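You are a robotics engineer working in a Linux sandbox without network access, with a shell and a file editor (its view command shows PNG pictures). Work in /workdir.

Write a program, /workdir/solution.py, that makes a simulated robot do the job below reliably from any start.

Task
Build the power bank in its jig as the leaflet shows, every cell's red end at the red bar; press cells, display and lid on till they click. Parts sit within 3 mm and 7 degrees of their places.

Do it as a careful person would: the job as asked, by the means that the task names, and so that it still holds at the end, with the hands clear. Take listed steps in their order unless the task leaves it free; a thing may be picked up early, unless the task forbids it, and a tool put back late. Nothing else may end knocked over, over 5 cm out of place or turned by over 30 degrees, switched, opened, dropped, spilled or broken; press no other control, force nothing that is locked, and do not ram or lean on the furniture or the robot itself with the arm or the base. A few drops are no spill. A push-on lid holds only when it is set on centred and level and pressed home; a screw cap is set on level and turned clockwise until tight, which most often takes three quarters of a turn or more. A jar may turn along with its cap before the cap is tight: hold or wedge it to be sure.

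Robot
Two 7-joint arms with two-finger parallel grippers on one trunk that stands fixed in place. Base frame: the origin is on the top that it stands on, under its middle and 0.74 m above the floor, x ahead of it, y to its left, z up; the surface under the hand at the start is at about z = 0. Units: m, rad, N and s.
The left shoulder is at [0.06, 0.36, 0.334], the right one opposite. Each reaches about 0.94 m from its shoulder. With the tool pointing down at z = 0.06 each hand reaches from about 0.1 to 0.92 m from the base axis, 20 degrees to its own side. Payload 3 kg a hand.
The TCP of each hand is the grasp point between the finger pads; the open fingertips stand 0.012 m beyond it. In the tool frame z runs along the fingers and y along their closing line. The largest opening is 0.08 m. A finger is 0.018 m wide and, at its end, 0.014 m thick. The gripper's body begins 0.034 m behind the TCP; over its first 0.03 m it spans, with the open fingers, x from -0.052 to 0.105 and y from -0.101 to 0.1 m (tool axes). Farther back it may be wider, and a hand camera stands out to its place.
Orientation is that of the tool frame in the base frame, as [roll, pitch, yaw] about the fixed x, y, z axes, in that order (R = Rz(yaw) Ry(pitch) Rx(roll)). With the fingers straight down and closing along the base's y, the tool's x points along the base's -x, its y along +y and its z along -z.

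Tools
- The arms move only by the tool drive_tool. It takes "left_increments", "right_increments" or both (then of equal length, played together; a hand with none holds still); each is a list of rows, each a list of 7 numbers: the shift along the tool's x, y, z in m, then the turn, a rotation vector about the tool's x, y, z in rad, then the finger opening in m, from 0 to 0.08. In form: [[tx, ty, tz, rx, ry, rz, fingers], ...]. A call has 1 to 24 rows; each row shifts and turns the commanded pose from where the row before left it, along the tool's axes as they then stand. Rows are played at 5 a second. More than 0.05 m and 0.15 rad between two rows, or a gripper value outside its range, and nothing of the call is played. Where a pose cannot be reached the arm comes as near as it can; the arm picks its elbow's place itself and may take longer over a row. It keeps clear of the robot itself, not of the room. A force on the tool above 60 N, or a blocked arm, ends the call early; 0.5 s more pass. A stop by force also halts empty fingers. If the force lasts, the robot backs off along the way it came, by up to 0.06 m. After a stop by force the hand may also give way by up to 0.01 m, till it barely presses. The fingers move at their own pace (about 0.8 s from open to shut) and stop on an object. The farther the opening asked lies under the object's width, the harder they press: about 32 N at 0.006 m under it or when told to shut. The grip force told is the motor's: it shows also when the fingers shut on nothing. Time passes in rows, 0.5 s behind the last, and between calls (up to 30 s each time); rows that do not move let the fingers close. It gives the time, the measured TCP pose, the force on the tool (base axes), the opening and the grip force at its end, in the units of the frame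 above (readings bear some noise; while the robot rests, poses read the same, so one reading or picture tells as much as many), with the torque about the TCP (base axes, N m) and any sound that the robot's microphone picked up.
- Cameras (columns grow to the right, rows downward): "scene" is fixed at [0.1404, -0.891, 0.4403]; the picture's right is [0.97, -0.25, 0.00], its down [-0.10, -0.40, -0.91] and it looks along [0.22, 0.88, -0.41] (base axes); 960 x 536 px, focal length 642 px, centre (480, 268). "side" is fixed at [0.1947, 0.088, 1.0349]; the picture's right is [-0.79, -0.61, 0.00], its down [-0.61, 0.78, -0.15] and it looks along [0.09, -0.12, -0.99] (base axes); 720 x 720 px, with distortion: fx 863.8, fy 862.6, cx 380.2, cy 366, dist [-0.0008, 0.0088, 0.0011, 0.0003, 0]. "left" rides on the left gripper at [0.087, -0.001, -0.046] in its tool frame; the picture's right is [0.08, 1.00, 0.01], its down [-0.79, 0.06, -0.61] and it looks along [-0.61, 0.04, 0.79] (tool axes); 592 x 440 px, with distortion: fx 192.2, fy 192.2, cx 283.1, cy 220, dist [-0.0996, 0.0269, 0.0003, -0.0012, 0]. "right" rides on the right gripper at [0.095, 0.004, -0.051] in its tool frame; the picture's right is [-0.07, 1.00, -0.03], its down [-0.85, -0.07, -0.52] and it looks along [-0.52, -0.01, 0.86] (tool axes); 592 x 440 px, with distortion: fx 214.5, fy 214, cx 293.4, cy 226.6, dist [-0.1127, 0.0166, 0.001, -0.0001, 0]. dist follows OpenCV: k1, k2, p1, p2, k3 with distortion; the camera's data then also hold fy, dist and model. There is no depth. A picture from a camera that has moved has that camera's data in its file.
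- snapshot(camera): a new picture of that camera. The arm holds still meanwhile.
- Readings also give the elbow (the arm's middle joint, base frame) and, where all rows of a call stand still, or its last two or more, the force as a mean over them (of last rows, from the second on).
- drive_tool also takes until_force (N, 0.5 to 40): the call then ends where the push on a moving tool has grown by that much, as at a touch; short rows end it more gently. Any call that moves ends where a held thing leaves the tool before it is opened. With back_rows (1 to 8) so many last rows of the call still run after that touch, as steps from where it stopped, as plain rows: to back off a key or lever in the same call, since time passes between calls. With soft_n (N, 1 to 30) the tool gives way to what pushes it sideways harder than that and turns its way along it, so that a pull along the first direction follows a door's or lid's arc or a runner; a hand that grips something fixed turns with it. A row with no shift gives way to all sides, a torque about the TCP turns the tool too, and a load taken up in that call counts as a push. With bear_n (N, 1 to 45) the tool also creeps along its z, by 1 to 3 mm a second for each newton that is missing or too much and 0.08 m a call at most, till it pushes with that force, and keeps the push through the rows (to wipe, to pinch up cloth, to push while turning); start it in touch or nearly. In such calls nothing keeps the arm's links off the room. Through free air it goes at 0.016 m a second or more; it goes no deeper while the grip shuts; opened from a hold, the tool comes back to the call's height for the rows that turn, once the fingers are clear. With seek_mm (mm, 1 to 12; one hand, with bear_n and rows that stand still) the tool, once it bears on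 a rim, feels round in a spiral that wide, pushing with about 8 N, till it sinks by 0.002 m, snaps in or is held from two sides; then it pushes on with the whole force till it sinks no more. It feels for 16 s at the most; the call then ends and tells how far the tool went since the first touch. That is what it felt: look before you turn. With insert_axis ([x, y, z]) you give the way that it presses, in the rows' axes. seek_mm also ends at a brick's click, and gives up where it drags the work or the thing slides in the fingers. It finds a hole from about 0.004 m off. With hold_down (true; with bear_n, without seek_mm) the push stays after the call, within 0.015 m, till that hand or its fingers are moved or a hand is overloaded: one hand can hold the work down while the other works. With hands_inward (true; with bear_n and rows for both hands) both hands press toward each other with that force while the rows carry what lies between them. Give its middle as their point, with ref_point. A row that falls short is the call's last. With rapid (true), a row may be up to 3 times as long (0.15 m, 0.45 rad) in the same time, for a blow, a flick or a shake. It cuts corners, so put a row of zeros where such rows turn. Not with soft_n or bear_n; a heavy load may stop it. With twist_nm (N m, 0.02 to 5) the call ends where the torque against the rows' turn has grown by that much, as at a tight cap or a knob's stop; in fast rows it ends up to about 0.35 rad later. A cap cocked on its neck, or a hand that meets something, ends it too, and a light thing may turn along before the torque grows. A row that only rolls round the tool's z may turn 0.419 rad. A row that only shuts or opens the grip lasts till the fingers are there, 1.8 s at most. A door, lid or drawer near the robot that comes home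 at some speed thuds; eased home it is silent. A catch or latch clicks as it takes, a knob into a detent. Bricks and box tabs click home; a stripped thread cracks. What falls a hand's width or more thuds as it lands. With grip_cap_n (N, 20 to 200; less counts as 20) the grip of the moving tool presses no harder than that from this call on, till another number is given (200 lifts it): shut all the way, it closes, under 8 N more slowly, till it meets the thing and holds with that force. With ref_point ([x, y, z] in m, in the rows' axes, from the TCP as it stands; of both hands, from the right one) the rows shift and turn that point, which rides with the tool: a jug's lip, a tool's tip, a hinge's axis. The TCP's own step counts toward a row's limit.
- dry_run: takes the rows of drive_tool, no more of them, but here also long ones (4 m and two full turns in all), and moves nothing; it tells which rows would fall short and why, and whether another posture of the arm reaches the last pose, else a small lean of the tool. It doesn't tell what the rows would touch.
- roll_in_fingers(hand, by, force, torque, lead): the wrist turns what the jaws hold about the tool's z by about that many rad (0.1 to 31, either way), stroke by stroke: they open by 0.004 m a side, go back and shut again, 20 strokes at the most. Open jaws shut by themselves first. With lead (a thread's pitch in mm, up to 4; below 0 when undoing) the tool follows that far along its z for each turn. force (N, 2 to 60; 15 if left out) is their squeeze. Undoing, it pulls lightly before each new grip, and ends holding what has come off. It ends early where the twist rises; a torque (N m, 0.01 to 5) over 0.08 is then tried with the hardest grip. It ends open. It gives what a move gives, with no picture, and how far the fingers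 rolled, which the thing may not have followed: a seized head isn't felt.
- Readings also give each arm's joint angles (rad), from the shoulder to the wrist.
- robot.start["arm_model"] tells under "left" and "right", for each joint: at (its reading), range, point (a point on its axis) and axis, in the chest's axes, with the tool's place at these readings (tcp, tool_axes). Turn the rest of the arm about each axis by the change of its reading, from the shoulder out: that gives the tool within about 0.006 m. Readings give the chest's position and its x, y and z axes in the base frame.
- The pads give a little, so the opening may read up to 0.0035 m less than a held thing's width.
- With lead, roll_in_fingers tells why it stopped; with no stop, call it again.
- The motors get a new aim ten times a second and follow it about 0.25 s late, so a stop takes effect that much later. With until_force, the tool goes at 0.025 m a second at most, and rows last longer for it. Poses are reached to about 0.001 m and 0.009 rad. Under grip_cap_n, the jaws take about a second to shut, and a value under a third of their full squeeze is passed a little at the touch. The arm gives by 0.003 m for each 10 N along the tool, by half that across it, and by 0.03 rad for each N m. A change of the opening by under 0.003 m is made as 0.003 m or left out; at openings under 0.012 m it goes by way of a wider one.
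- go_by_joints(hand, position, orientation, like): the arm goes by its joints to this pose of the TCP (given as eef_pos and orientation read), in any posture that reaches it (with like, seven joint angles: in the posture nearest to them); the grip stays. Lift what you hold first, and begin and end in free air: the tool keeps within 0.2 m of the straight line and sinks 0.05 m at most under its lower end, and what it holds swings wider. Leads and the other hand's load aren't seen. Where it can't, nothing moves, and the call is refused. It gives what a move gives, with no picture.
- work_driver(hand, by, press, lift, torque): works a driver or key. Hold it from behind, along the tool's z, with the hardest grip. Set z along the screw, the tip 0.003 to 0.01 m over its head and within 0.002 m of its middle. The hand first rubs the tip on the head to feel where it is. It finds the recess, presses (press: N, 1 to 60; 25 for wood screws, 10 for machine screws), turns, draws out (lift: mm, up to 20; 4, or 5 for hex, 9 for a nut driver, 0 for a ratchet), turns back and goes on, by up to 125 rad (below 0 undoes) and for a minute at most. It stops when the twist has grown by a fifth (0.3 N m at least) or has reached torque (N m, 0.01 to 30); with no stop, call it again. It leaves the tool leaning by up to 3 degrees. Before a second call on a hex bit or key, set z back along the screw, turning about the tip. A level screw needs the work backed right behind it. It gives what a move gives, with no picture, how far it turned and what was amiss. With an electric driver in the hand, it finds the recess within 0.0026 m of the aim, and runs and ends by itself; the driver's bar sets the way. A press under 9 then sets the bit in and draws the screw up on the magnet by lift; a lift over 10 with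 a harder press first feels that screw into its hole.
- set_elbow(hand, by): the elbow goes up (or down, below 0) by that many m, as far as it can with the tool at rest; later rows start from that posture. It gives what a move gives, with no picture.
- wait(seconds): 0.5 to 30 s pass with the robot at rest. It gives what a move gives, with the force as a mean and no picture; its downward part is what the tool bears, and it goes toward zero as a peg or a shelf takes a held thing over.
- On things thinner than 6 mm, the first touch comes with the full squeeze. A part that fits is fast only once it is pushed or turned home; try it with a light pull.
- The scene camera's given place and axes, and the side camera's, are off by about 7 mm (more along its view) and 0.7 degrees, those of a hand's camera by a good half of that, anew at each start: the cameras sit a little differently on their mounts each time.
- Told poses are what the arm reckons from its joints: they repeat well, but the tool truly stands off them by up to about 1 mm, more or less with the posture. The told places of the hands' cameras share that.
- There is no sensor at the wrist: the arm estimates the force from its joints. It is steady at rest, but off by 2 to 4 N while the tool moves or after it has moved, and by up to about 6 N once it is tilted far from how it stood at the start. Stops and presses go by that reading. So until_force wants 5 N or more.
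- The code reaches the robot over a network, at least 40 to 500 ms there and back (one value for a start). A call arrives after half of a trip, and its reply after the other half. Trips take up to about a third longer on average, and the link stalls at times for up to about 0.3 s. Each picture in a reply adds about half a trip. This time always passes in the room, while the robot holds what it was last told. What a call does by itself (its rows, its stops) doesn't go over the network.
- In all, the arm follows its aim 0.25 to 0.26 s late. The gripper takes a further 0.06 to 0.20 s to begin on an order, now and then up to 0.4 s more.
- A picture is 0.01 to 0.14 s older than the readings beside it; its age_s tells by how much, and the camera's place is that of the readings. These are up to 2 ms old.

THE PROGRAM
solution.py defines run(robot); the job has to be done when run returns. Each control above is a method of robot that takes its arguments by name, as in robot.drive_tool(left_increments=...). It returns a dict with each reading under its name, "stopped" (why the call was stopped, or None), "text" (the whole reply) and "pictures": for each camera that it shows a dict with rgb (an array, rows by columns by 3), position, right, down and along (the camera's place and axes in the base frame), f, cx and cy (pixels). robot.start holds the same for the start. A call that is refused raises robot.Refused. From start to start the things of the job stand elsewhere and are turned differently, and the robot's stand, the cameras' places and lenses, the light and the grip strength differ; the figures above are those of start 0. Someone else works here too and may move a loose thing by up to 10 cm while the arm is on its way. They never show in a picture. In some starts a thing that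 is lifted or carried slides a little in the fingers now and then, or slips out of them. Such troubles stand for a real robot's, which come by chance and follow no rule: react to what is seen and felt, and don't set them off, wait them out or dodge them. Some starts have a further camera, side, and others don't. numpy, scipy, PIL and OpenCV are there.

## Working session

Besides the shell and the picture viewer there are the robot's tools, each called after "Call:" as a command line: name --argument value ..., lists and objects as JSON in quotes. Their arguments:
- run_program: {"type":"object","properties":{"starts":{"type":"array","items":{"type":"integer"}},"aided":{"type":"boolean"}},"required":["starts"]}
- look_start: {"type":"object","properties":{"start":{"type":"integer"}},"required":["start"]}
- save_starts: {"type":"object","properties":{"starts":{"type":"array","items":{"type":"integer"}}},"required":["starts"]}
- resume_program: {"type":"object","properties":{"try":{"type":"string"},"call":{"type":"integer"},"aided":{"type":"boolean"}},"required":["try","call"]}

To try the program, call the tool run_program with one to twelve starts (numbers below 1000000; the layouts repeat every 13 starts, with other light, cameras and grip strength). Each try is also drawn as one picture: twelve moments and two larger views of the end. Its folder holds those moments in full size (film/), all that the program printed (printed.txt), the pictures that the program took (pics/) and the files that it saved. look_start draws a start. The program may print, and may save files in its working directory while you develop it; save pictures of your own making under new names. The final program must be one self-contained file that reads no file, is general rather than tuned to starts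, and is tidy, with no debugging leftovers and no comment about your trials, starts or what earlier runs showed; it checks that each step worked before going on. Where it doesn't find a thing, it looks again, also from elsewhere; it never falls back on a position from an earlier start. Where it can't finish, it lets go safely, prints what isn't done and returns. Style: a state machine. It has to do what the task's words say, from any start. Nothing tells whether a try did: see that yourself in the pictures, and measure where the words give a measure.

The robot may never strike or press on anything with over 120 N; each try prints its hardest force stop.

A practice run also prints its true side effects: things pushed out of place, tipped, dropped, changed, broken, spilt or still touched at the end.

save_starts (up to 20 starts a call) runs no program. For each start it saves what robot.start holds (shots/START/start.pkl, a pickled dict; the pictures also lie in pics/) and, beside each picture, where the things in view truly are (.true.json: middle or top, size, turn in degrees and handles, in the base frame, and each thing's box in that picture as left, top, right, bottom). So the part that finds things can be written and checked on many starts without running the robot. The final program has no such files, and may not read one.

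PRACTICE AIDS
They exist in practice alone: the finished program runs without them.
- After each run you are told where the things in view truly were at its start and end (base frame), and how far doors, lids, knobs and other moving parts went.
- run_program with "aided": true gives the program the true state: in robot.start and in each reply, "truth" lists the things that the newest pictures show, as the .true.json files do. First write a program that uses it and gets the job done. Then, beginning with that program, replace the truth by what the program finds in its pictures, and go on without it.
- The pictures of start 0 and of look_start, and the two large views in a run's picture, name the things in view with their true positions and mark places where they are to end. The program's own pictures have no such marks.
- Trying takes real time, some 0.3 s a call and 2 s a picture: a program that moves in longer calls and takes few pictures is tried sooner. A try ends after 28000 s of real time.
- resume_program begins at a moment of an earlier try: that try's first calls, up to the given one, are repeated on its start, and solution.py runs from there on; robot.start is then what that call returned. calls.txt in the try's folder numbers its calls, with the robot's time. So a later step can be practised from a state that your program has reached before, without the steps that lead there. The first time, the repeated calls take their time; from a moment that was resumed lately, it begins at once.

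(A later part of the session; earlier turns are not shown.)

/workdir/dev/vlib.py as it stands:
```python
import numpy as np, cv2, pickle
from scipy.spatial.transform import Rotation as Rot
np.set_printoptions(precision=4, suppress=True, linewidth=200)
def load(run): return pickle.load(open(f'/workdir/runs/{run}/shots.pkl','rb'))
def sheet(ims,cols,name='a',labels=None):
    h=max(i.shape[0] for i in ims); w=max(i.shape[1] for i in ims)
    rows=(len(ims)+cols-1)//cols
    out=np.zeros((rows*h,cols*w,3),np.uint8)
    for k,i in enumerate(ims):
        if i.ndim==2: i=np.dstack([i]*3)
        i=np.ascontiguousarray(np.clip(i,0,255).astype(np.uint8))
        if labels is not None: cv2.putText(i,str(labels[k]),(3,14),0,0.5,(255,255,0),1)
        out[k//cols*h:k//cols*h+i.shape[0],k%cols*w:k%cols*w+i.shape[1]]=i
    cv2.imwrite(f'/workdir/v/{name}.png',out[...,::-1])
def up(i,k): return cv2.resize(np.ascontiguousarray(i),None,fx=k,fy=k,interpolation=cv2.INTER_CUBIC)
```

```bash
cd /workdir/dev; cat > ba0.py <<'E'
from vlib import *
import sys, itertools
def K(s): return np.array([[s['f'],0,s['cx']],[0,s['fy'],s['cy']],[0,0,1]])
def RC(s):
    M=np.c_[s['right'],s['down'],s['along']]; u,_,v=np.linalg.svd(M); return u@v,np.array(s['position'])
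def rays(s,uv):
    n=cv2.undistortPointsIter(uv.reshape(-1,1,2).astype(float),K(s),np.array(s['dist']),None,None,(3,50,1e-9)).reshape(-1,2)
    d=np.c_[n,np.ones(len(n))]@RC(s)[0].T
    return d/np.linalg.norm(d,axis=1)[:,None]
def proj(s,P,R=None,C=None):
    if R is None: R,C=RC(s)
    X=(P-C)@R; x=X[...,0]/X[...,2]; y=X[...,1]/X[...,2]; k1,k2,p1,p2,k3=s['dist']; r=x*x+y*y
    g=1+r*(k1+r*(k2+r*k3))
    return np.stack([s['f']*(x*g+2*p1*x*y+p2*(r+2*x*x))+s['cx'],s['fy']*(y*g+p1*(r+2*y*y)+2*p2*x*y)+s['cy']],-1),X[...,2]
def feats(s):
    R,C=RC(s); res=C[2]/s['f']*0.7; n=450
    gx,gy=np.meshgrid(C[0]+res*(np.arange(2*n)-n),C[1]-res*(np.arange(2*n)-n))
    P=np.dstack([gx,gy,0*gx]); uv,z=proj(s,P)
    ok=(z>0.02)&(uv[...,0]>5)&(uv[...,0]<586)&(uv[...,1]>5)&(uv[...,1]<270)
    im=cv2.remap(cv2.cvtColor(s['rgb'],cv2.COLOR_RGB2GRAY),uv.astype(np.float32),None,cv2.INTER_CUBIC)
    kp,de=cv2.SIFT_create(contrastThreshold=0.02).detectAndCompute(im,ok.astype(np.uint8))
    if not kp: return np.zeros((0,2)),np.zeros((0,128),np.float32)
    q=np.array([k.pt for k in kp])-0.25; sz=np.array([k.size for k in kp]); m=sz<10
    P=np.c_[C[0]+res*(q[:,0]-n),C[1]-res*(q[:,1]-n),0*q[:,0]]
    return proj(s,P)[0][m],de[m]
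if __name__=='__main__':
    S=load('004_start4')
    F=[feats(s) for s in S]; D=[rays(s,f[0]) if len(f[0]) else None for s,f in zip(S,F)]
    par={}
    def find(a):
        while par.setdefault(a,a)!=a: a=par[a]
        return a
    for i,j in itertools.combinations(range(len(S)),2):
        if len(F[i][0])<3 or len(F[j][0])<3: continue
        b=np.array(S[j]['position'])-S[i]['position']
        if np.linalg.norm(b)>0.25: continue
        for m,n in cv2.BFMatcher().knnMatch(F[i][1],F[j][1],k=2):
            if m.distance<0.75*n.distance and m.distance<200:
                d1,d2=D[i][m.queryIdx],D[j][m.trainIdx]
                t,*_=np.linalg.lstsq(np.c_[d1,-d2],b,rcond=None); e=np.linalg.norm(np.c_[d1,-d2]@t-b)
                P=S[i]['position']+t[0]*d1
                if e<0.01 and -0.03<P[2]<0.1 and t.min()>0.05 and t.max()<0.35:
                    par[find((i,*F[i][0][m.queryIdx].round(2)))]=find((j,*F[j][0][m.trainIdx].round(2)))
    T={}
    for a in list(par): T.setdefault(find(a),[]).append(a)
    T=[t for t in T.values() if len(t)>=3 and len({a[0] for a in t})==len(t)]
    print(len(T),sum(map(len,T)))
    pickle.dump(T,open('tracks.pkl','wb'))
E
time python3 ba0.py
cat > ba1.py <<'E'
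from ba0 import *
S=load('004_start4'); T=pickle.load(open('tracks.pkl','rb')); ST=pickle.load(open('../shots/4/start.pkl','rb'))
def fk(m,q):
    R=np.eye(3); t=np.zeros(3); ax=[];pt=[]
    for a,p,d in zip(m['axis'],m['point'],np.array(q)-m['at']):
        ax.append(R@a); pt.append(R@p+t+[0,0,0.334]); Q=Rot.from_rotvec(np.array(a)*d).as_matrix(); t=t+R@(p-Q@p); R=R@Q
    return R@m['tcp']+t+[0,0,0.334],np.array(ax),np.array(pt)
print('fk err',np.array([fk(ST['arm_model'][s['hand']],s['q'])[0]-s['p'] for s in S]).std(0)*1000)
vi=np.array([a[0] for t in T for a in t]); pi=np.array([k for k,t in enumerate(T) for a in t]); uv=np.array([a[1:] for t in T for a in t])
R0=np.array([RC(s)[0] for s in S]); C0=np.array([s['position'] for s in S]); H=np.array([s['hand']=='left' for s in S]).astype(int)
AX=np.array([fk(ST['arm_model'][s['hand']],s['q'])[1] for s in S]); PT=np.array([fk(ST['arm_model'][s['hand']],s['q'])[2] for s in S])
I0=np.array([[s['f'],s['fy'],s['cx'],s['cy'],*s['dist'][:4]] for s in S])
P0=[]
for t in T:
    A=np.zeros((3,3));b=np.zeros(3)
    for a in t:
        d=rays(S[a[0]],np.array(a[1:]))[0]; M=np.eye(3)-np.outer(d,d); A+=M; b+=M@C0[a[0]]
    P0.append(np.linalg.solve(A,b))
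P0=np.array(P0)
NG=18
def cams(g):
    g=g.reshape(2,NG)[H]
    w=(AX*g[:,11:18,None]).sum(1); v=(np.cross(AX,C0[:,None]-PT)*g[:,11:18,None]).sum(1)
    R=Rot.from_rotvec(w).as_matrix()@R0@Rot.from_rotvec(g[:,:3]).as_matrix(); C=C0+np.einsum('nij,nj->ni',R0,g[:,3:6])+v
    I=I0.copy(); I[:,:2]*=1+g[:,6:7]; I[:,2:4]+=g[:,7:9]*1000; I[:,4:6]+=g[:,9:11]
    return R,C,I
def res(g,P):
    R,C,I=cams(g); X=np.einsum('ni,nij->nj',P[pi]-C[vi],R[vi]); x=X[:,0]/X[:,2]; y=X[:,1]/X[:,2]
    f,fy,cx,cy,k1,k2,p1,p2=I[vi].T; r=x*x+y*y; k=1+r*(k1+r*k2)
    return np.c_[f*(x*k+2*p1*x*y+p2*(r+2*x*x))+cx,fy*(y*k+p1*(r+2*y*y)+2*p2*x*y)+cy]-uv
def solve(free):
    g=np.zeros(2*NG); P=P0.copy(); fr=[h*NG+k for h in (0,1) for k in free]
    for it in range(30):
        r=res(g,P); e=np.linalg.norm(r,axis=1); c=max(0.35,4*0.8**it); w=1/(1+(e/c)**2)**2
        Jg=np.stack([(res(g+1e-6*np.eye(2*NG)[k],P)-r)/1e-6 for k in fr],-1); Jp=np.stack([(res(g,P+1e-6*np.eye(3)[k])-r)/1e-6 for k in range(3)],-1)
        A=np.einsum('n,nia,nib->ab',w,Jg,Jg); b=np.einsum('n,nia,ni->a',w,Jg,r)
        pr=np.array([(0.3/(0.002 if k%NG>=11 else 0.02))**2 for k in fr]); A+=np.diag(pr); b+=pr*g[fr]
        V=np.zeros((len(P),3,3))+np.eye(3); W=np.zeros((len(P),len(fr),3)); bp=np.zeros((len(P),3))
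        np.add.at(V,pi,np.einsum('n,nia,nib->nab',w,Jp,Jp)); np.add.at(W,pi,np.einsum('n,nia,nib->nab',w,Jg,Jp)); np.add.at(bp,pi,np.einsum('n,nia,ni->na',w,Jp,r))
        Vi=np.linalg.inv(V); A-=np.einsum('pai,pij,pbj->ab',W,Vi,W); b-=np.einsum('pai,pij,pj->a',W,Vi,bp)
        d=-np.linalg.solve(A,b); g[fr]+=d; P-=np.einsum('pij,pj->pi',Vi,bp+np.einsum('pai,a->pi',W,d))
    print('free',len(free),'median',np.median(e).round(3),'inl',(e<0.3).mean().round(3)); print((g.reshape(2,NG)[:,free]*1000).round(2))
    sd=np.sqrt(np.diag(np.linalg.inv(A)))*0.2*1000; print('sd',sd[:len(free)].round(2))
    return g,P
solve(list(range(6))); solve([0,1,2,3,4,5,7,8]); solve(list(range(11))); g,P=solve(list(range(18))); g,P=solve([0,1,2,3,4,5,7,8]+list(range(11,18)))
pickle.dump(cams(g),open('cams004.pkl','wb'))
E
time python3 ba1.py
```

```text
849 3634
fk err [0.4146 0.347  0.2646]
free 6 median 0.247 inl 0.534
[[ 3.38 -0.9   3.35  1.59  0.28  9.52]
 [-4.02  2.09  9.3  -1.12 -0.88  0.78]]
sd [0.16 0.11 0.1  0.02 0.03 0.03]
free 8 median 0.242 inl 0.539
[[ 4.41 -1.73  3.25  1.46  0.18  9.62 -0.33 -0.3 ]
 [-2.4   0.7   8.27 -1.64 -1.37  0.85 -1.13 -1.07]]
sd [0.22 0.14 0.1  0.03 0.04 0.03 0.05 0.07]
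free 11 median 0.235 inl 0.542
[[ 4.44 -1.79  3.4   1.47  0.28  9.34  1.94 -0.33 -0.19 -0.22  0.29]
 [-2.79  0.58  8.55 -1.62 -1.47  1.44 -6.69 -1.16 -1.15  6.18 -2.39]]
sd [0.25 0.14 0.1  0.03 0.04 0.06 0.48 0.06 0.07 0.4  0.13]
free 18 median 0.199 inl 0.576
[[ 4.56 -1.12  3.34  1.33  0.16  9.66 -1.06 -0.39 -0.42  0.73 -0.33  0.2   0.1  -0.33 -0.09  0.13  0.01  0.33]
 [-3.87  1.79  9.85 -1.39 -1.13  1.16 -1.46 -0.49 -0.45  2.59 -0.86 -0.79 -1.21 -0.21  0.06  0.66  0.79 -0.4 ]]
sd [0.25 0.75 1.1  0.12 0.04 0.06 0.46 0.06 0.07 0.38 0.12 0.15 0.03 0.1  0.06 0.08 0.07 1.32]
free 15 median 0.199 inl 0.577
[[ 4.57 -1.15  3.4   1.35  0.19  9.55 -0.38 -0.39  0.13  0.1  -0.31 -0.09  0.07  0.05  0.36]
 [-4.15  1.7   9.82 -1.38 -1.13  1.2  -0.49 -0.41 -0.84 -1.2  -0.13  0.01  0.56  0.84 -0.39]]
sd [0.23 0.75 1.1  0.12 0.04 0.03 0.05 0.07 0.14 0.03 0.1  0.06 0.08 0.07 1.32]/workdir/dev/ba0.py:20: RuntimeWarning: overflow encountered in cast
  im=cv2.remap(cv2.cvtColor(s['rgb'],cv2.COLOR_RGB2GRAY),uv.astype(np.float32),None,cv2.INTER_CUBIC)

real	0m14.552s
user	0m17.730s
sys	0m1.714s

real	0m4.146s
user	0m4.276s
sys	0m0.068s
```

```bash
cd /workdir/dev; sed -i "s/^P0=\[\]/I0[:,2:4]-=0.5\nP0=[]/; s/^solve(list(range(6))).*/g,P=solve([0,1,2,3,4,5]+list(range(11,18)))/" ba1.py; python3 ba1.py
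cat > m0.py <<'E'
from ba0 import *
S=load('004_start4'); R_,C_,I_=pickle.load(open('cams004.pkl','rb'))
for s,R,C in zip(S,R_,C_):
    s['right'],s['down'],s['along']=R.T; s['position']=C; s['cx']-=0.5; s['cy']-=0.5
SC=1.06e-3
def frame(c,yaw): return Rot.from_euler('z',yaw,degrees=True).as_matrix(),np.array(c,float)
def ortho(ids,F,ur,vr,w,k=8,axes=(0,1,2),grid=5):
    u,v=np.meshgrid(np.arange(ur[0],ur[1],1/k),np.arange(vr[1],vr[0],-1/k))
    L=np.zeros(u.shape+(3,)); L[...,axes[0]]=u; L[...,axes[1]]=v; L[...,axes[2]]=w
    P=SC*L@F[0].T+F[1]; acc=0; n=1e-6
    for i in ids:
        uv,z=proj(S[i],P); ok=(z>0.02)&(uv[...,0]>1)&(uv[...,0]<590)&(uv[...,1]>1)&(uv[...,1]<300)
        acc=acc+ok[...,None]*cv2.remap(S[i]['rgb'].astype(np.float32),np.clip(uv,-9,999).astype(np.float32),None,cv2.INTER_CUBIC); n=n+ok[...,None]
    im=acc/n; im=np.clip(im*240/np.percentile(im,99.7),0,255).astype(np.uint8)
    for a in range(int(np.ceil(ur[0]/grid))*grid,int(ur[1]),grid):
        x=int(round((a-ur[0])*k))
        if a%(2*grid)==0: cv2.putText(im,str(a),(x-8,im.shape[0]-4),0,0.4,(255,255,0),1)
        for b in range(int(np.ceil(vr[0]/grid))*grid,int(vr[1]),grid):
            y=int(round((vr[1]-b)*k)); cv2.circle(im,(x,y),1,(0,255,255),-1)
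            if b%(2*grid)==0: cv2.putText(im,str(b),(0,y+4),0,0.4,(255,255,0),1)
    return im
def where(F,ids): 
    for i in ids: print(i,((S[i]['position']-F[1])@F[0]/SC).round(),end='; ')
    print()
E
python3 -c "
from m0 import *
F=frame((0.375,-0.154,0.0015),-91); where(F,range(26,34))
sheet([ortho([i],F,(-26,26),(-31,31),1.6,9) for i in range(26,34)],4,labels=range(26,34))
"
```

```text
fk err [0.4146 0.347  0.2646]
free 13 median 0.2 inl 0.575
[[ 4.94 -1.3   3.43  1.28  0.15  9.59  0.07  0.12 -0.23 -0.07  0.06  0.    0.36]
 [-4.04  1.76  9.92 -1.4  -1.18  1.23 -0.79 -1.18 -0.2   0.    0.65  0.89 -0.41]]
sd [0.16 0.74 1.1  0.11 0.03 0.03 0.14 0.03 0.1  0.06 0.07 0.07 1.31]
26 [25. 54. 89.]; 27 [ -5.   4. 116.]; 28 [59.  2. 89.]; 29 [  1.   6. 116.]; 30 [  7. -58.  91.]; 31 [  6.  -1. 116.]; 32 [-57. -11.  89.]; 33 [  0.  -6. 116.]; 
```

View /workdir/v/a.png

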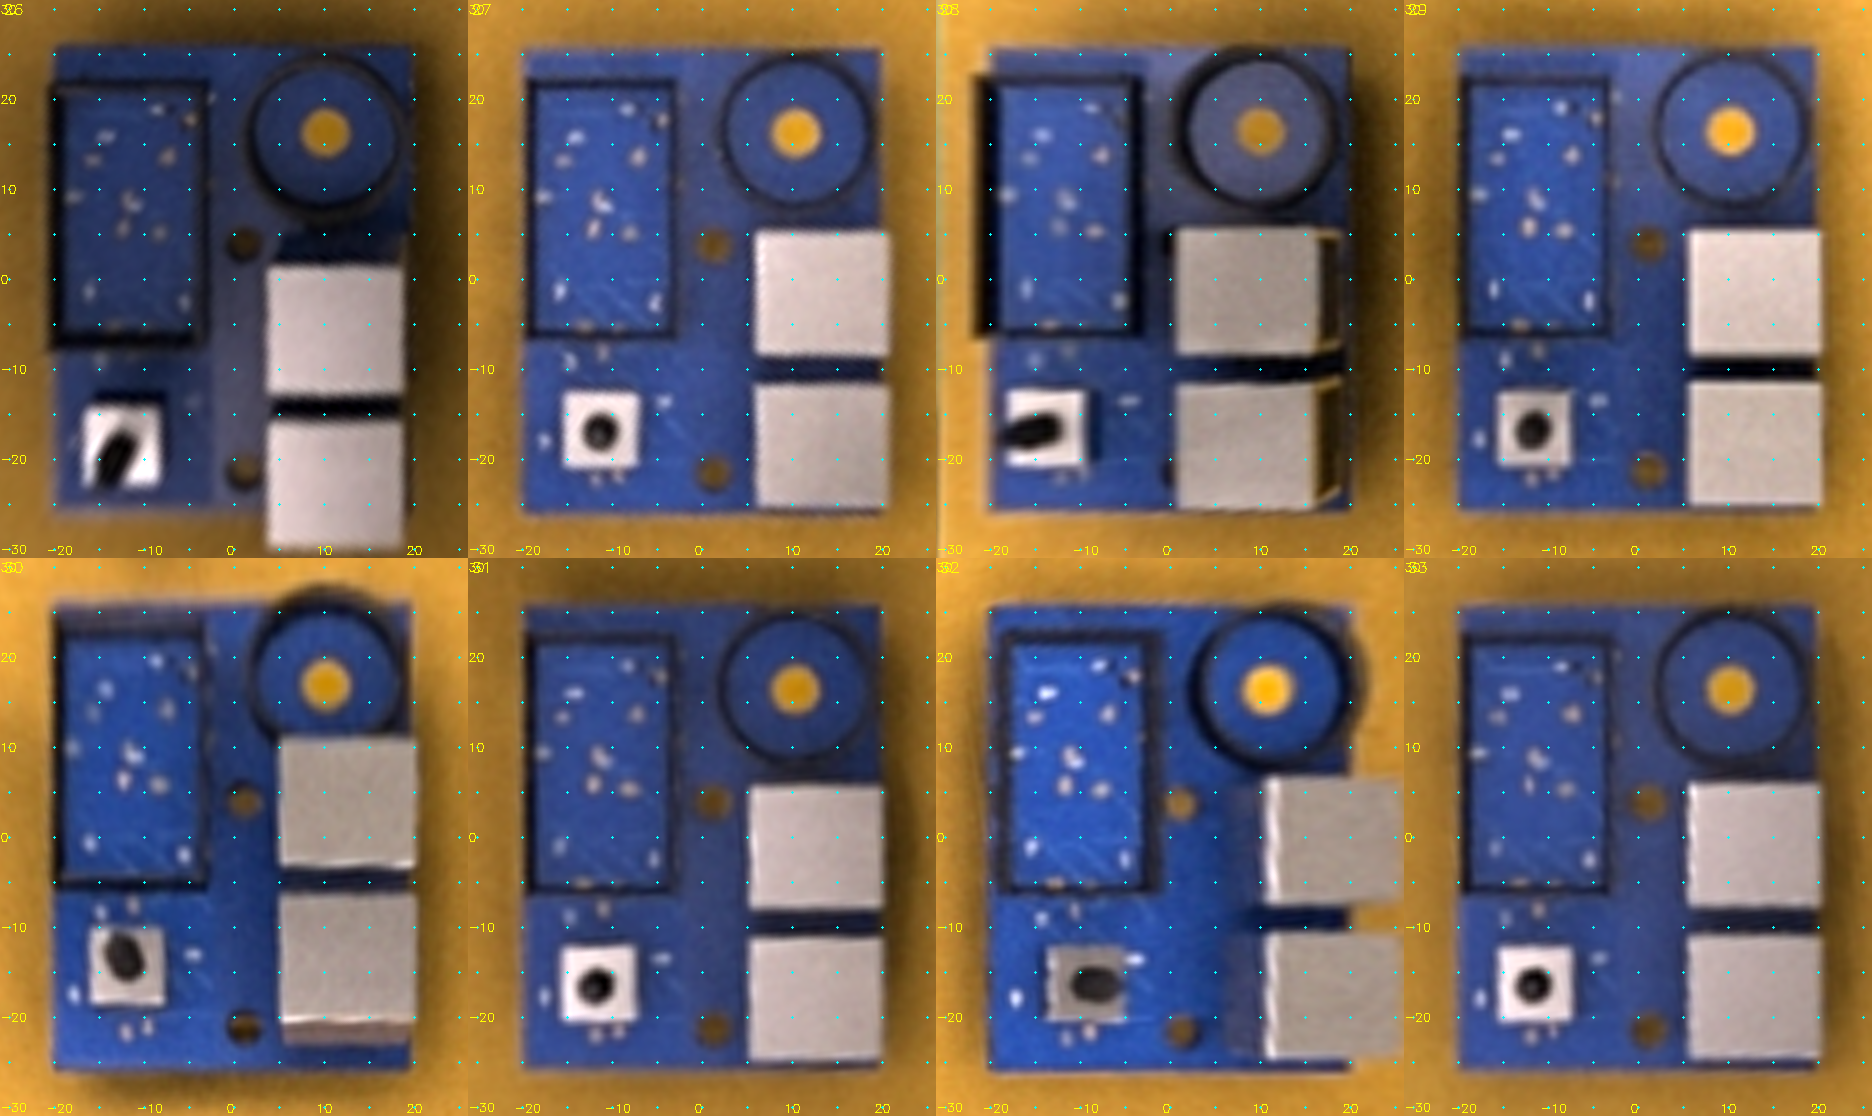

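```bash
cd /workdir/dev; python3 -c "
from m0 import *
import m0
S3=load('003_start4')
exec(open('ba1.py').read().split('print(')[0].split('ST=')[1].join(['ST=','']).replace('S=load','_=load'))
g=np.array([ 4.94,-1.3,3.43,1.28,0.15,9.59,0.07,0.12,-0.23,-0.07,0.06,0.,0.36])/1000
for s in S3:
    R,C=RC(s); _,ax,pt=fk(ST['arm_model']['right'],s['q'])
    s['position']=C+R@g[3:6]+(np.cross(ax,C-pt)*g[6:,None]).sum(0); s['right'],s['down'],s['along']=(Rot.from_rotvec(g[6:]@ax).as_matrix()@R@Rot.from_rotvec(g[:3]).as_matrix()).T; s['cx']-=.5; s['cy']-=.5
pickle.dump(S+[None]*(100-len(S))+S3,open('cal004.pkl','wb'))
"
sed -i "2,4d" m0.py; sed -i "1a S=pickle.load(open('/workdir/dev/cal004.pkl','rb'))" m0.py
python3 -c "
from m0 import *
F=frame((0.461,-0.002,-0.0098),-88); where(F,[*range(14,26),*range(62,68),*range(110,122)])
sheet([ortho([i],F,(-100,100),(-42,42),w,7) for i,w in [(17,12),(17,19)]],1,labels=[12,19])
"
```

```text
14 [ 84. -27. 142.]; 15 [  3.   7. 170.]; 16 [  5. -89. 143.]; 17 [  7.  -2. 169.]; 18 [-84. -38. 142.]; 19 [ -1.  -9. 169.]; 20 [ 39. -66.  95.]; 21 [ 54. -41. 112.]; 22 [ 67. -71.  96.]; 23 [ 69. -43. 112.]; 24 [ 95. -62.  95.]; 25 [ 82. -36. 113.]; 62 [-86. -26. 153.]; 63 [  1.   4. 178.]; 64 [ -7. -87. 154.]; 65 [ -5.   6. 178.]; 66 [ 77. -36. 154.]; 67 [ -7.  -1. 178.]; 110 [-52. -37.  83.]; 111 [-54. -73.  83.]; 112 [-88.  -1.  86.]; 113 [-12.  -7.  87.]; 114 [ -5. -37.  84.]; 115 [ -5. -76.  83.]; 116 [-40.  -3.  86.]; 117 [ 35. -10.  86.]; 118 [ 62. -40.  83.]; 119 [ 59. -78.  83.]; 120 [26. -6. 87.]; 121 [101. -11.  87.]; 
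```

View /workdir/v/a.png

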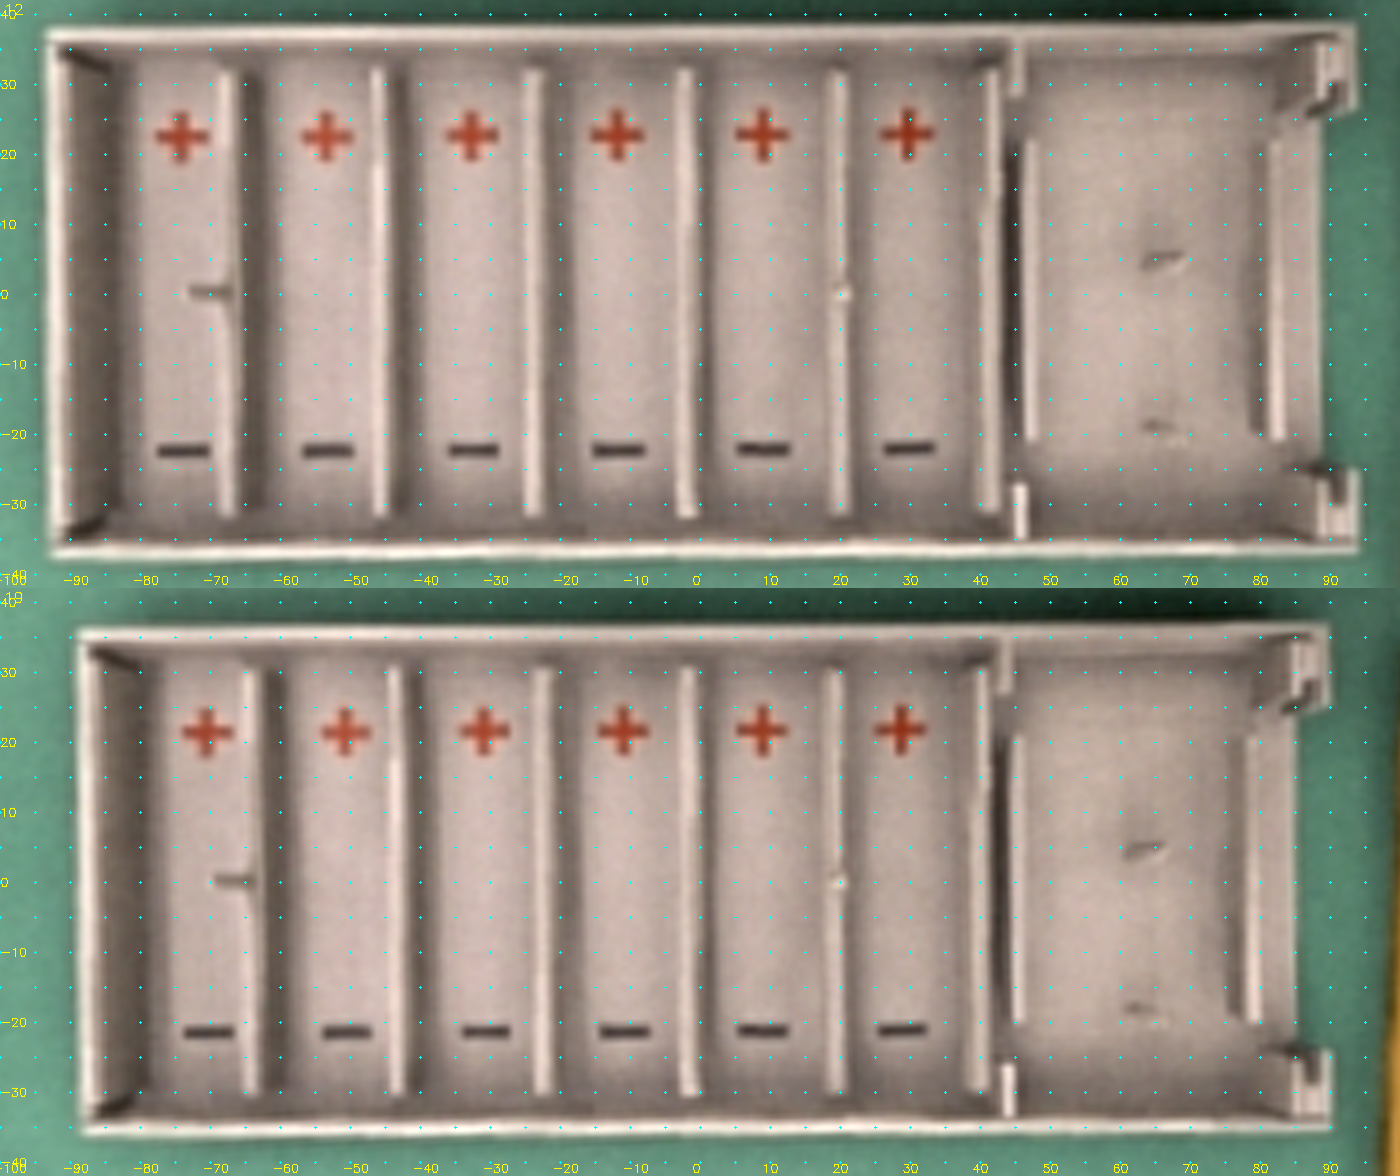

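```bash
cd /workdir/dev; python3 -c "
from m0 import *
F=frame((0.461,-0.002,-0.0098),-88)
sheet([ortho([i],F,ur,(-42,5),12,10) for i,ur in [(110,(-100,-40)),(112,(-100,-40)),(114,(-100,-40)),(118,(38,98)),(121,(38,98)),(120,(38,98))]],3)
def crop(i,c,r,n=380):
    c=np.array(c); d=c-S[i]['position']; d/=np.linalg.norm(d); a=np.cross(d,-S[i]['down'] if d[2]<-0.97 else [0,0,1]); a/=np.linalg.norm(a); b=np.cross(d,a)
    u,v=np.meshgrid(np.linspace(-r,r,int(n*1.6)),np.linspace(-r/1.6,r/1.6,n)); uv,_=proj(S[i],c+u[...,None]*a+v[...,None]*b)
    im=cv2.remap(S[i]['rgb'],uv.astype(np.float32),None,cv2.INTER_CUBIC).astype(float); return 255*(im/np.percentile(im,99.8))**0.7
L=[(70,(0.47,0.217,0),0.085),(72,(0.47,0.217,0),0.085),(74,(0.47,0.217,0),0.085),(44,(0.388,-0.332,0),0.11),(46,(0.388,-0.332,0),0.11),(47,(0.388,-0.332,0),0.11),(76,(0.375,0.19,0),0.06),(78,(0.375,0.19,0),0.06),(10,(0.31,-0.09,0),0.06),(56,(0.23,0.073,0),0.03),(12,(0.31,-0.09,0),0.07),(36,(0.28,-0.19,0),0.08)]
sheet([crop(*l) for l in L],3,'b',labels=[l[0] for l in L])
"
```

```text
(no output)
```

View /workdir/v/a.png

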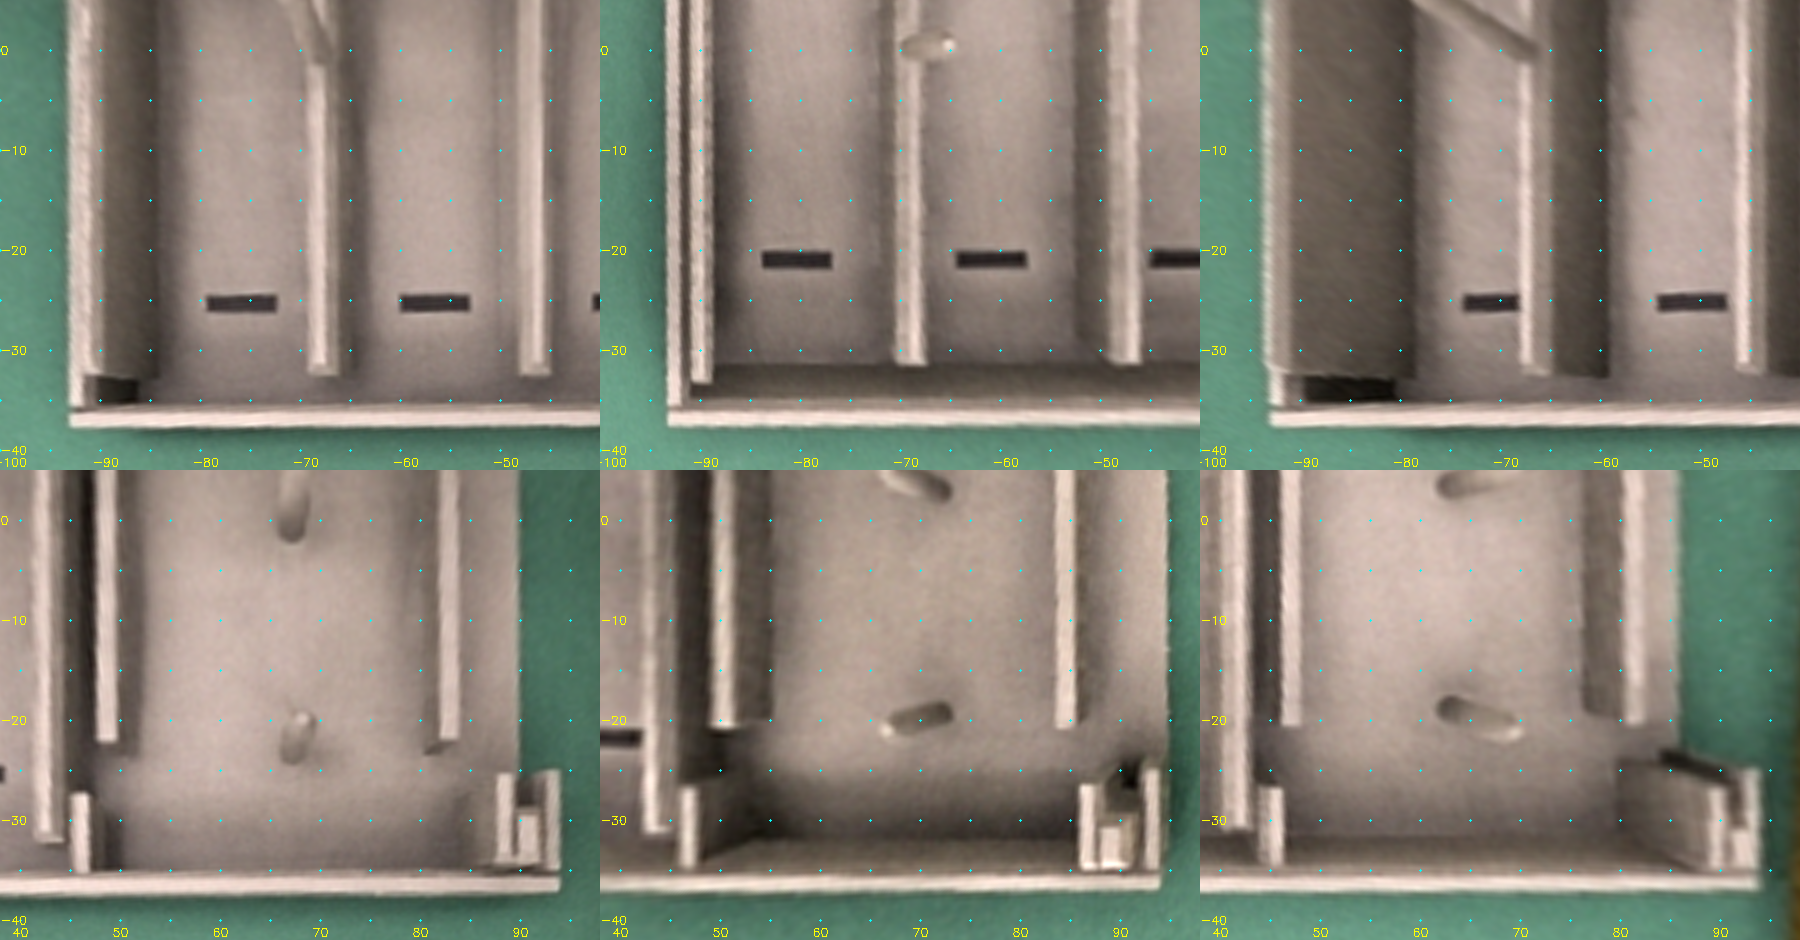

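View /workdir/v/b.png

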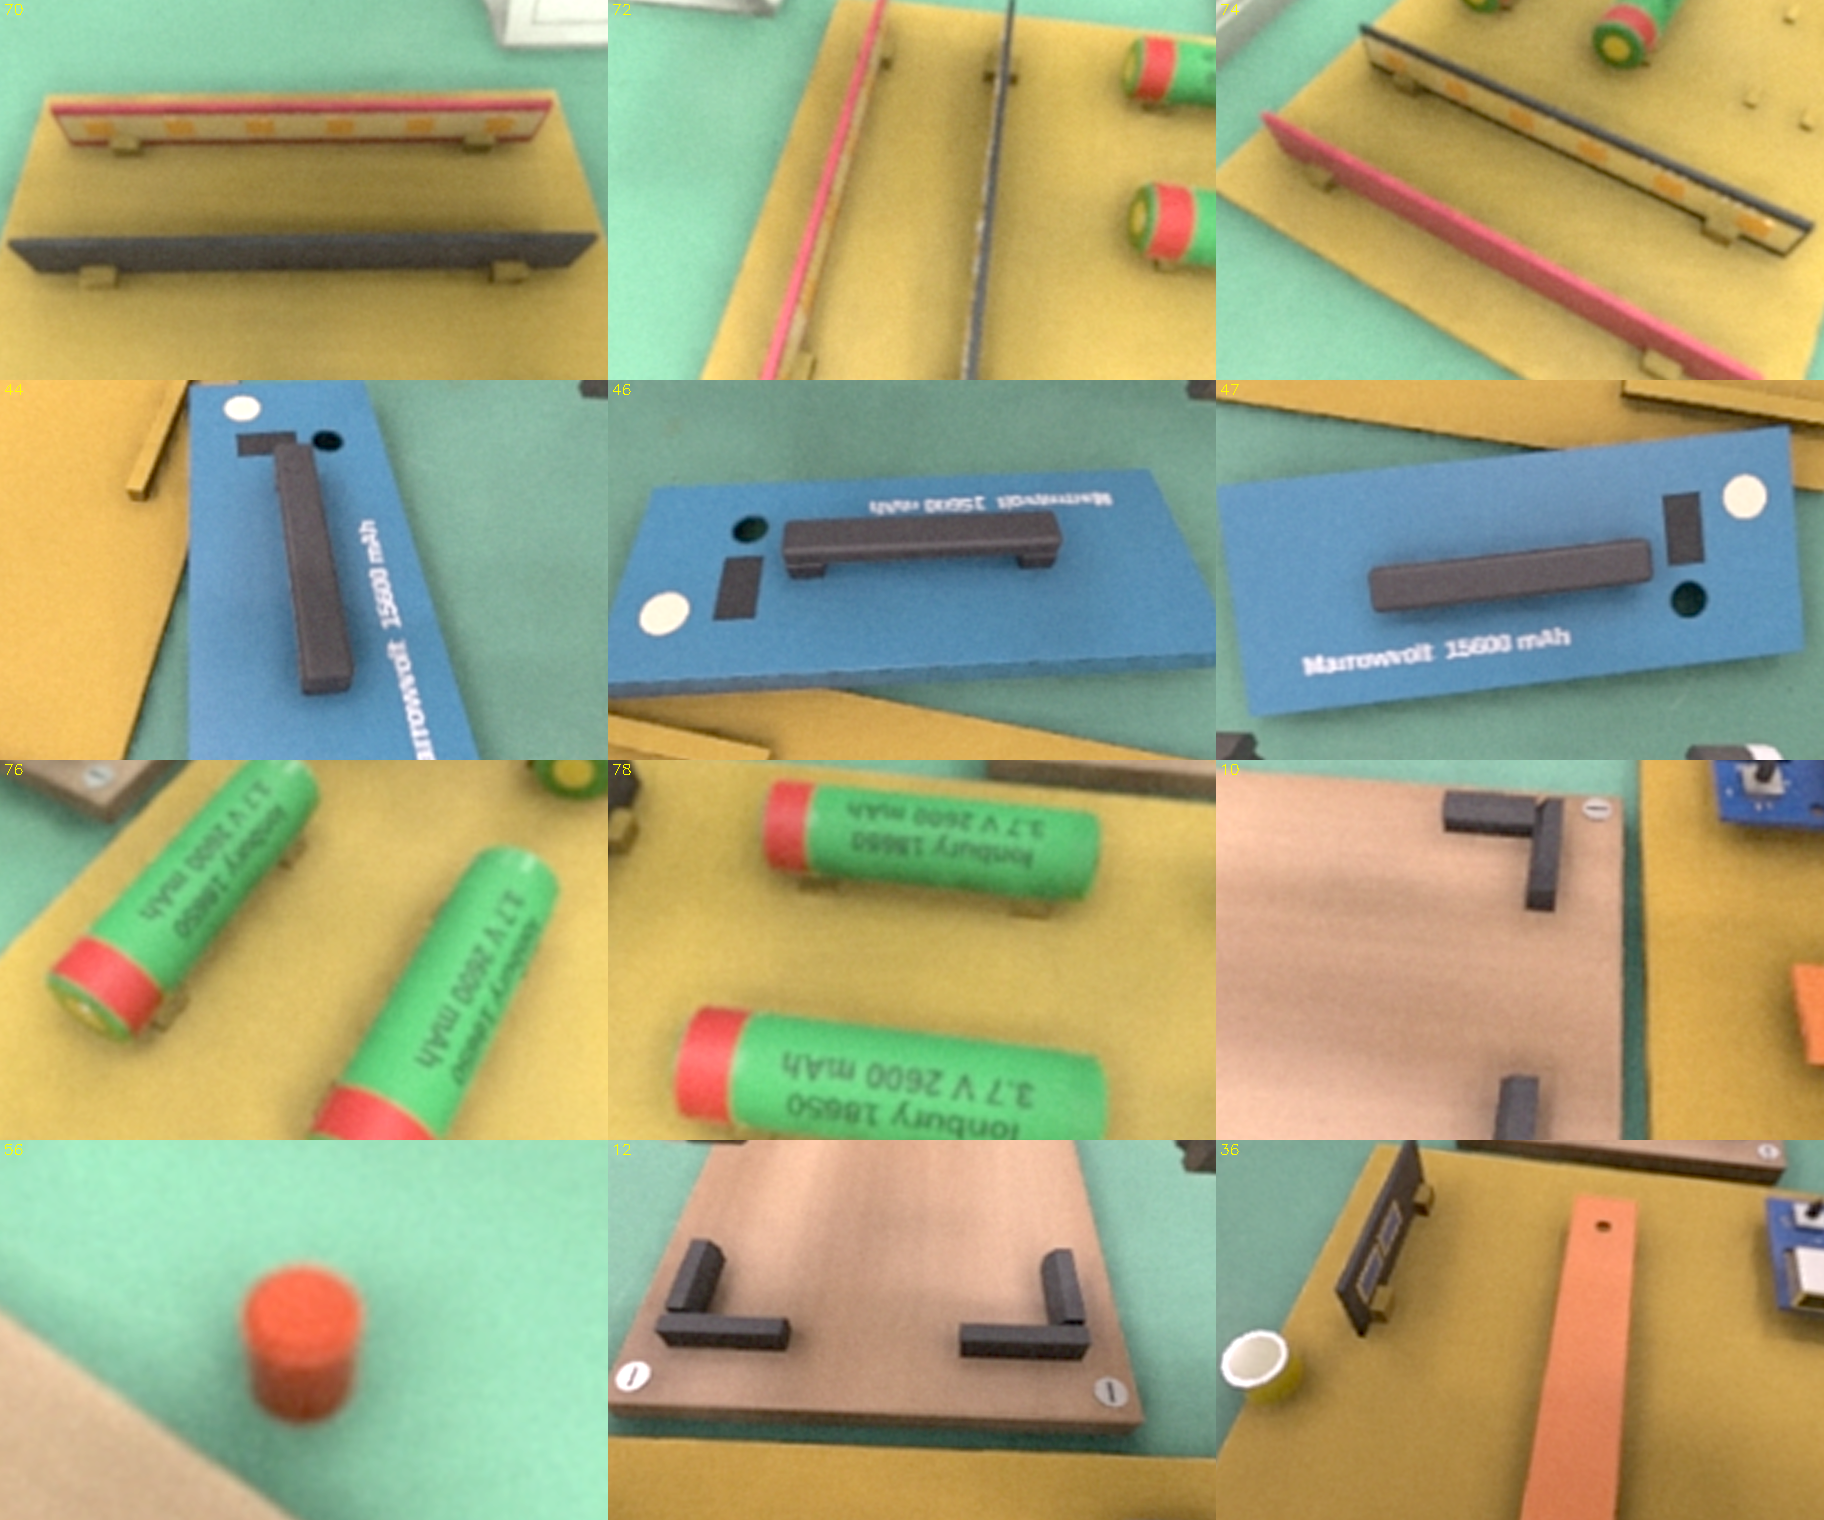

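```bash
cd /workdir/dev; python3 -c "
from m0 import *
a=ortho([1,3,5,7,49,51,53],frame((0.312,0.0,-0.0098),-90),(-125,125),(-62,62),8,5)
b=ortho([45,47],frame((0.388,-0.332,-0.008),13),(-100,100),(-45,45),13,5)
c=ortho([35,37],frame((0.298,-0.2,0.0017),-91),(-60,60),(-12,12),2.4,7)
d=ortho([77,79,81,83],frame((0.375,0.22,0.004),-1),(-38,38),(-12,12),0,7)
e=ortho([126],frame((0.238,-0.165,-0.0057),-1),(-33,33),(-2,23),1.2,7,axes=(1,2,0))
f=ortho([70],frame((0.491,0.217,-0.0057),-91),(-70,70),(-3,20),-1.2,7,axes=(0,2,1))
o=np.zeros((1440,1500,3),np.uint8)
for im,y,x in [(a,0,0),(b,620,0),(c,1075,0),(d,1075,860),(f,1250,0),(e,1250,1000)]: o[y:y+im.shape[0],x:x+im.shape[1]]=im
sheet([o],1)
# leaflet plane
sift=cv2.SIFT_create(); P=[]
for i,j in [(102,105),(103,106),(105,108),(101,104)]:
    k1,d1=sift.detectAndCompute(S[i]['rgb'],None); k2,d2=sift.detectAndCompute(S[j]['rgb'],None)
    for m,n in cv2.BFMatcher().knnMatch(d1,d2,k=2):
        if m.distance<0.7*n.distance:
            r1=rays(S[i],np.array(k1[m.queryIdx].pt))[0]; r2=rays(S[j],np.array(k2[m.trainIdx].pt))[0]; bb=S[j]['position']-S[i]['position']
            t=np.linalg.lstsq(np.c_[r1,-r2],bb,rcond=None)[0]
            if np.linalg.norm(np.c_[r1,-r2]@t-bb)<0.0005 and 0.05<t[0]<0.4: P.append(S[i]['position']+t[0]*r1)
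P=np.array(P); P=P[(P[:,2]>0.02)&(P[:,0]>0.52)]
for th in (0.02,0.005,0.002,0.002):
    A=np.c_[P[:,1:],np.ones(len(P))]; k=np.linalg.lstsq(A,P[:,0],rcond=None)[0]; P=P[abs(A@k-P[:,0])<th]
print(len(P),k,P.min(0),P.max(0))
import json,glob
for s in range(13):
    T={t['name']:t for f in glob.glob(f'../shots/{s}/pics/*.true.json')+glob.glob(f'../shots/{s+13}/pics/*.true.json') for t in json.load(open(f))['things']}
    print(s,[(n,t['centre'],t['size'],t['yaw']) for n,t in T.items() if n in('leaflet',) or 'jig' in n],len(T))
print(T.keys())
"
```

```text
901 [0.0035 0.5777 0.5338] [ 0.545  -0.2353  0.02  ] [0.6716 0.1404 0.2388]
0 [] 11
1 [] 11
2 [] 11
3 [] 11
4 [] 11
5 [] 11
6 [] 11
7 [] 11
8 [('leaflet', [0.643, 0.011, 0.129], [0.423, 0.194, 0.267], -94.0)] 11
9 [] 11
10 [] 11
11 [] 11
12 [] 11
dict_keys(['power bank shell', 'red contact bar', 'black contact bar', 'power bank board', 'port plate', 'cell strap', 'lamp reflector', 'power button', 'round cell', 'charge display', 'power bank lid'])
```

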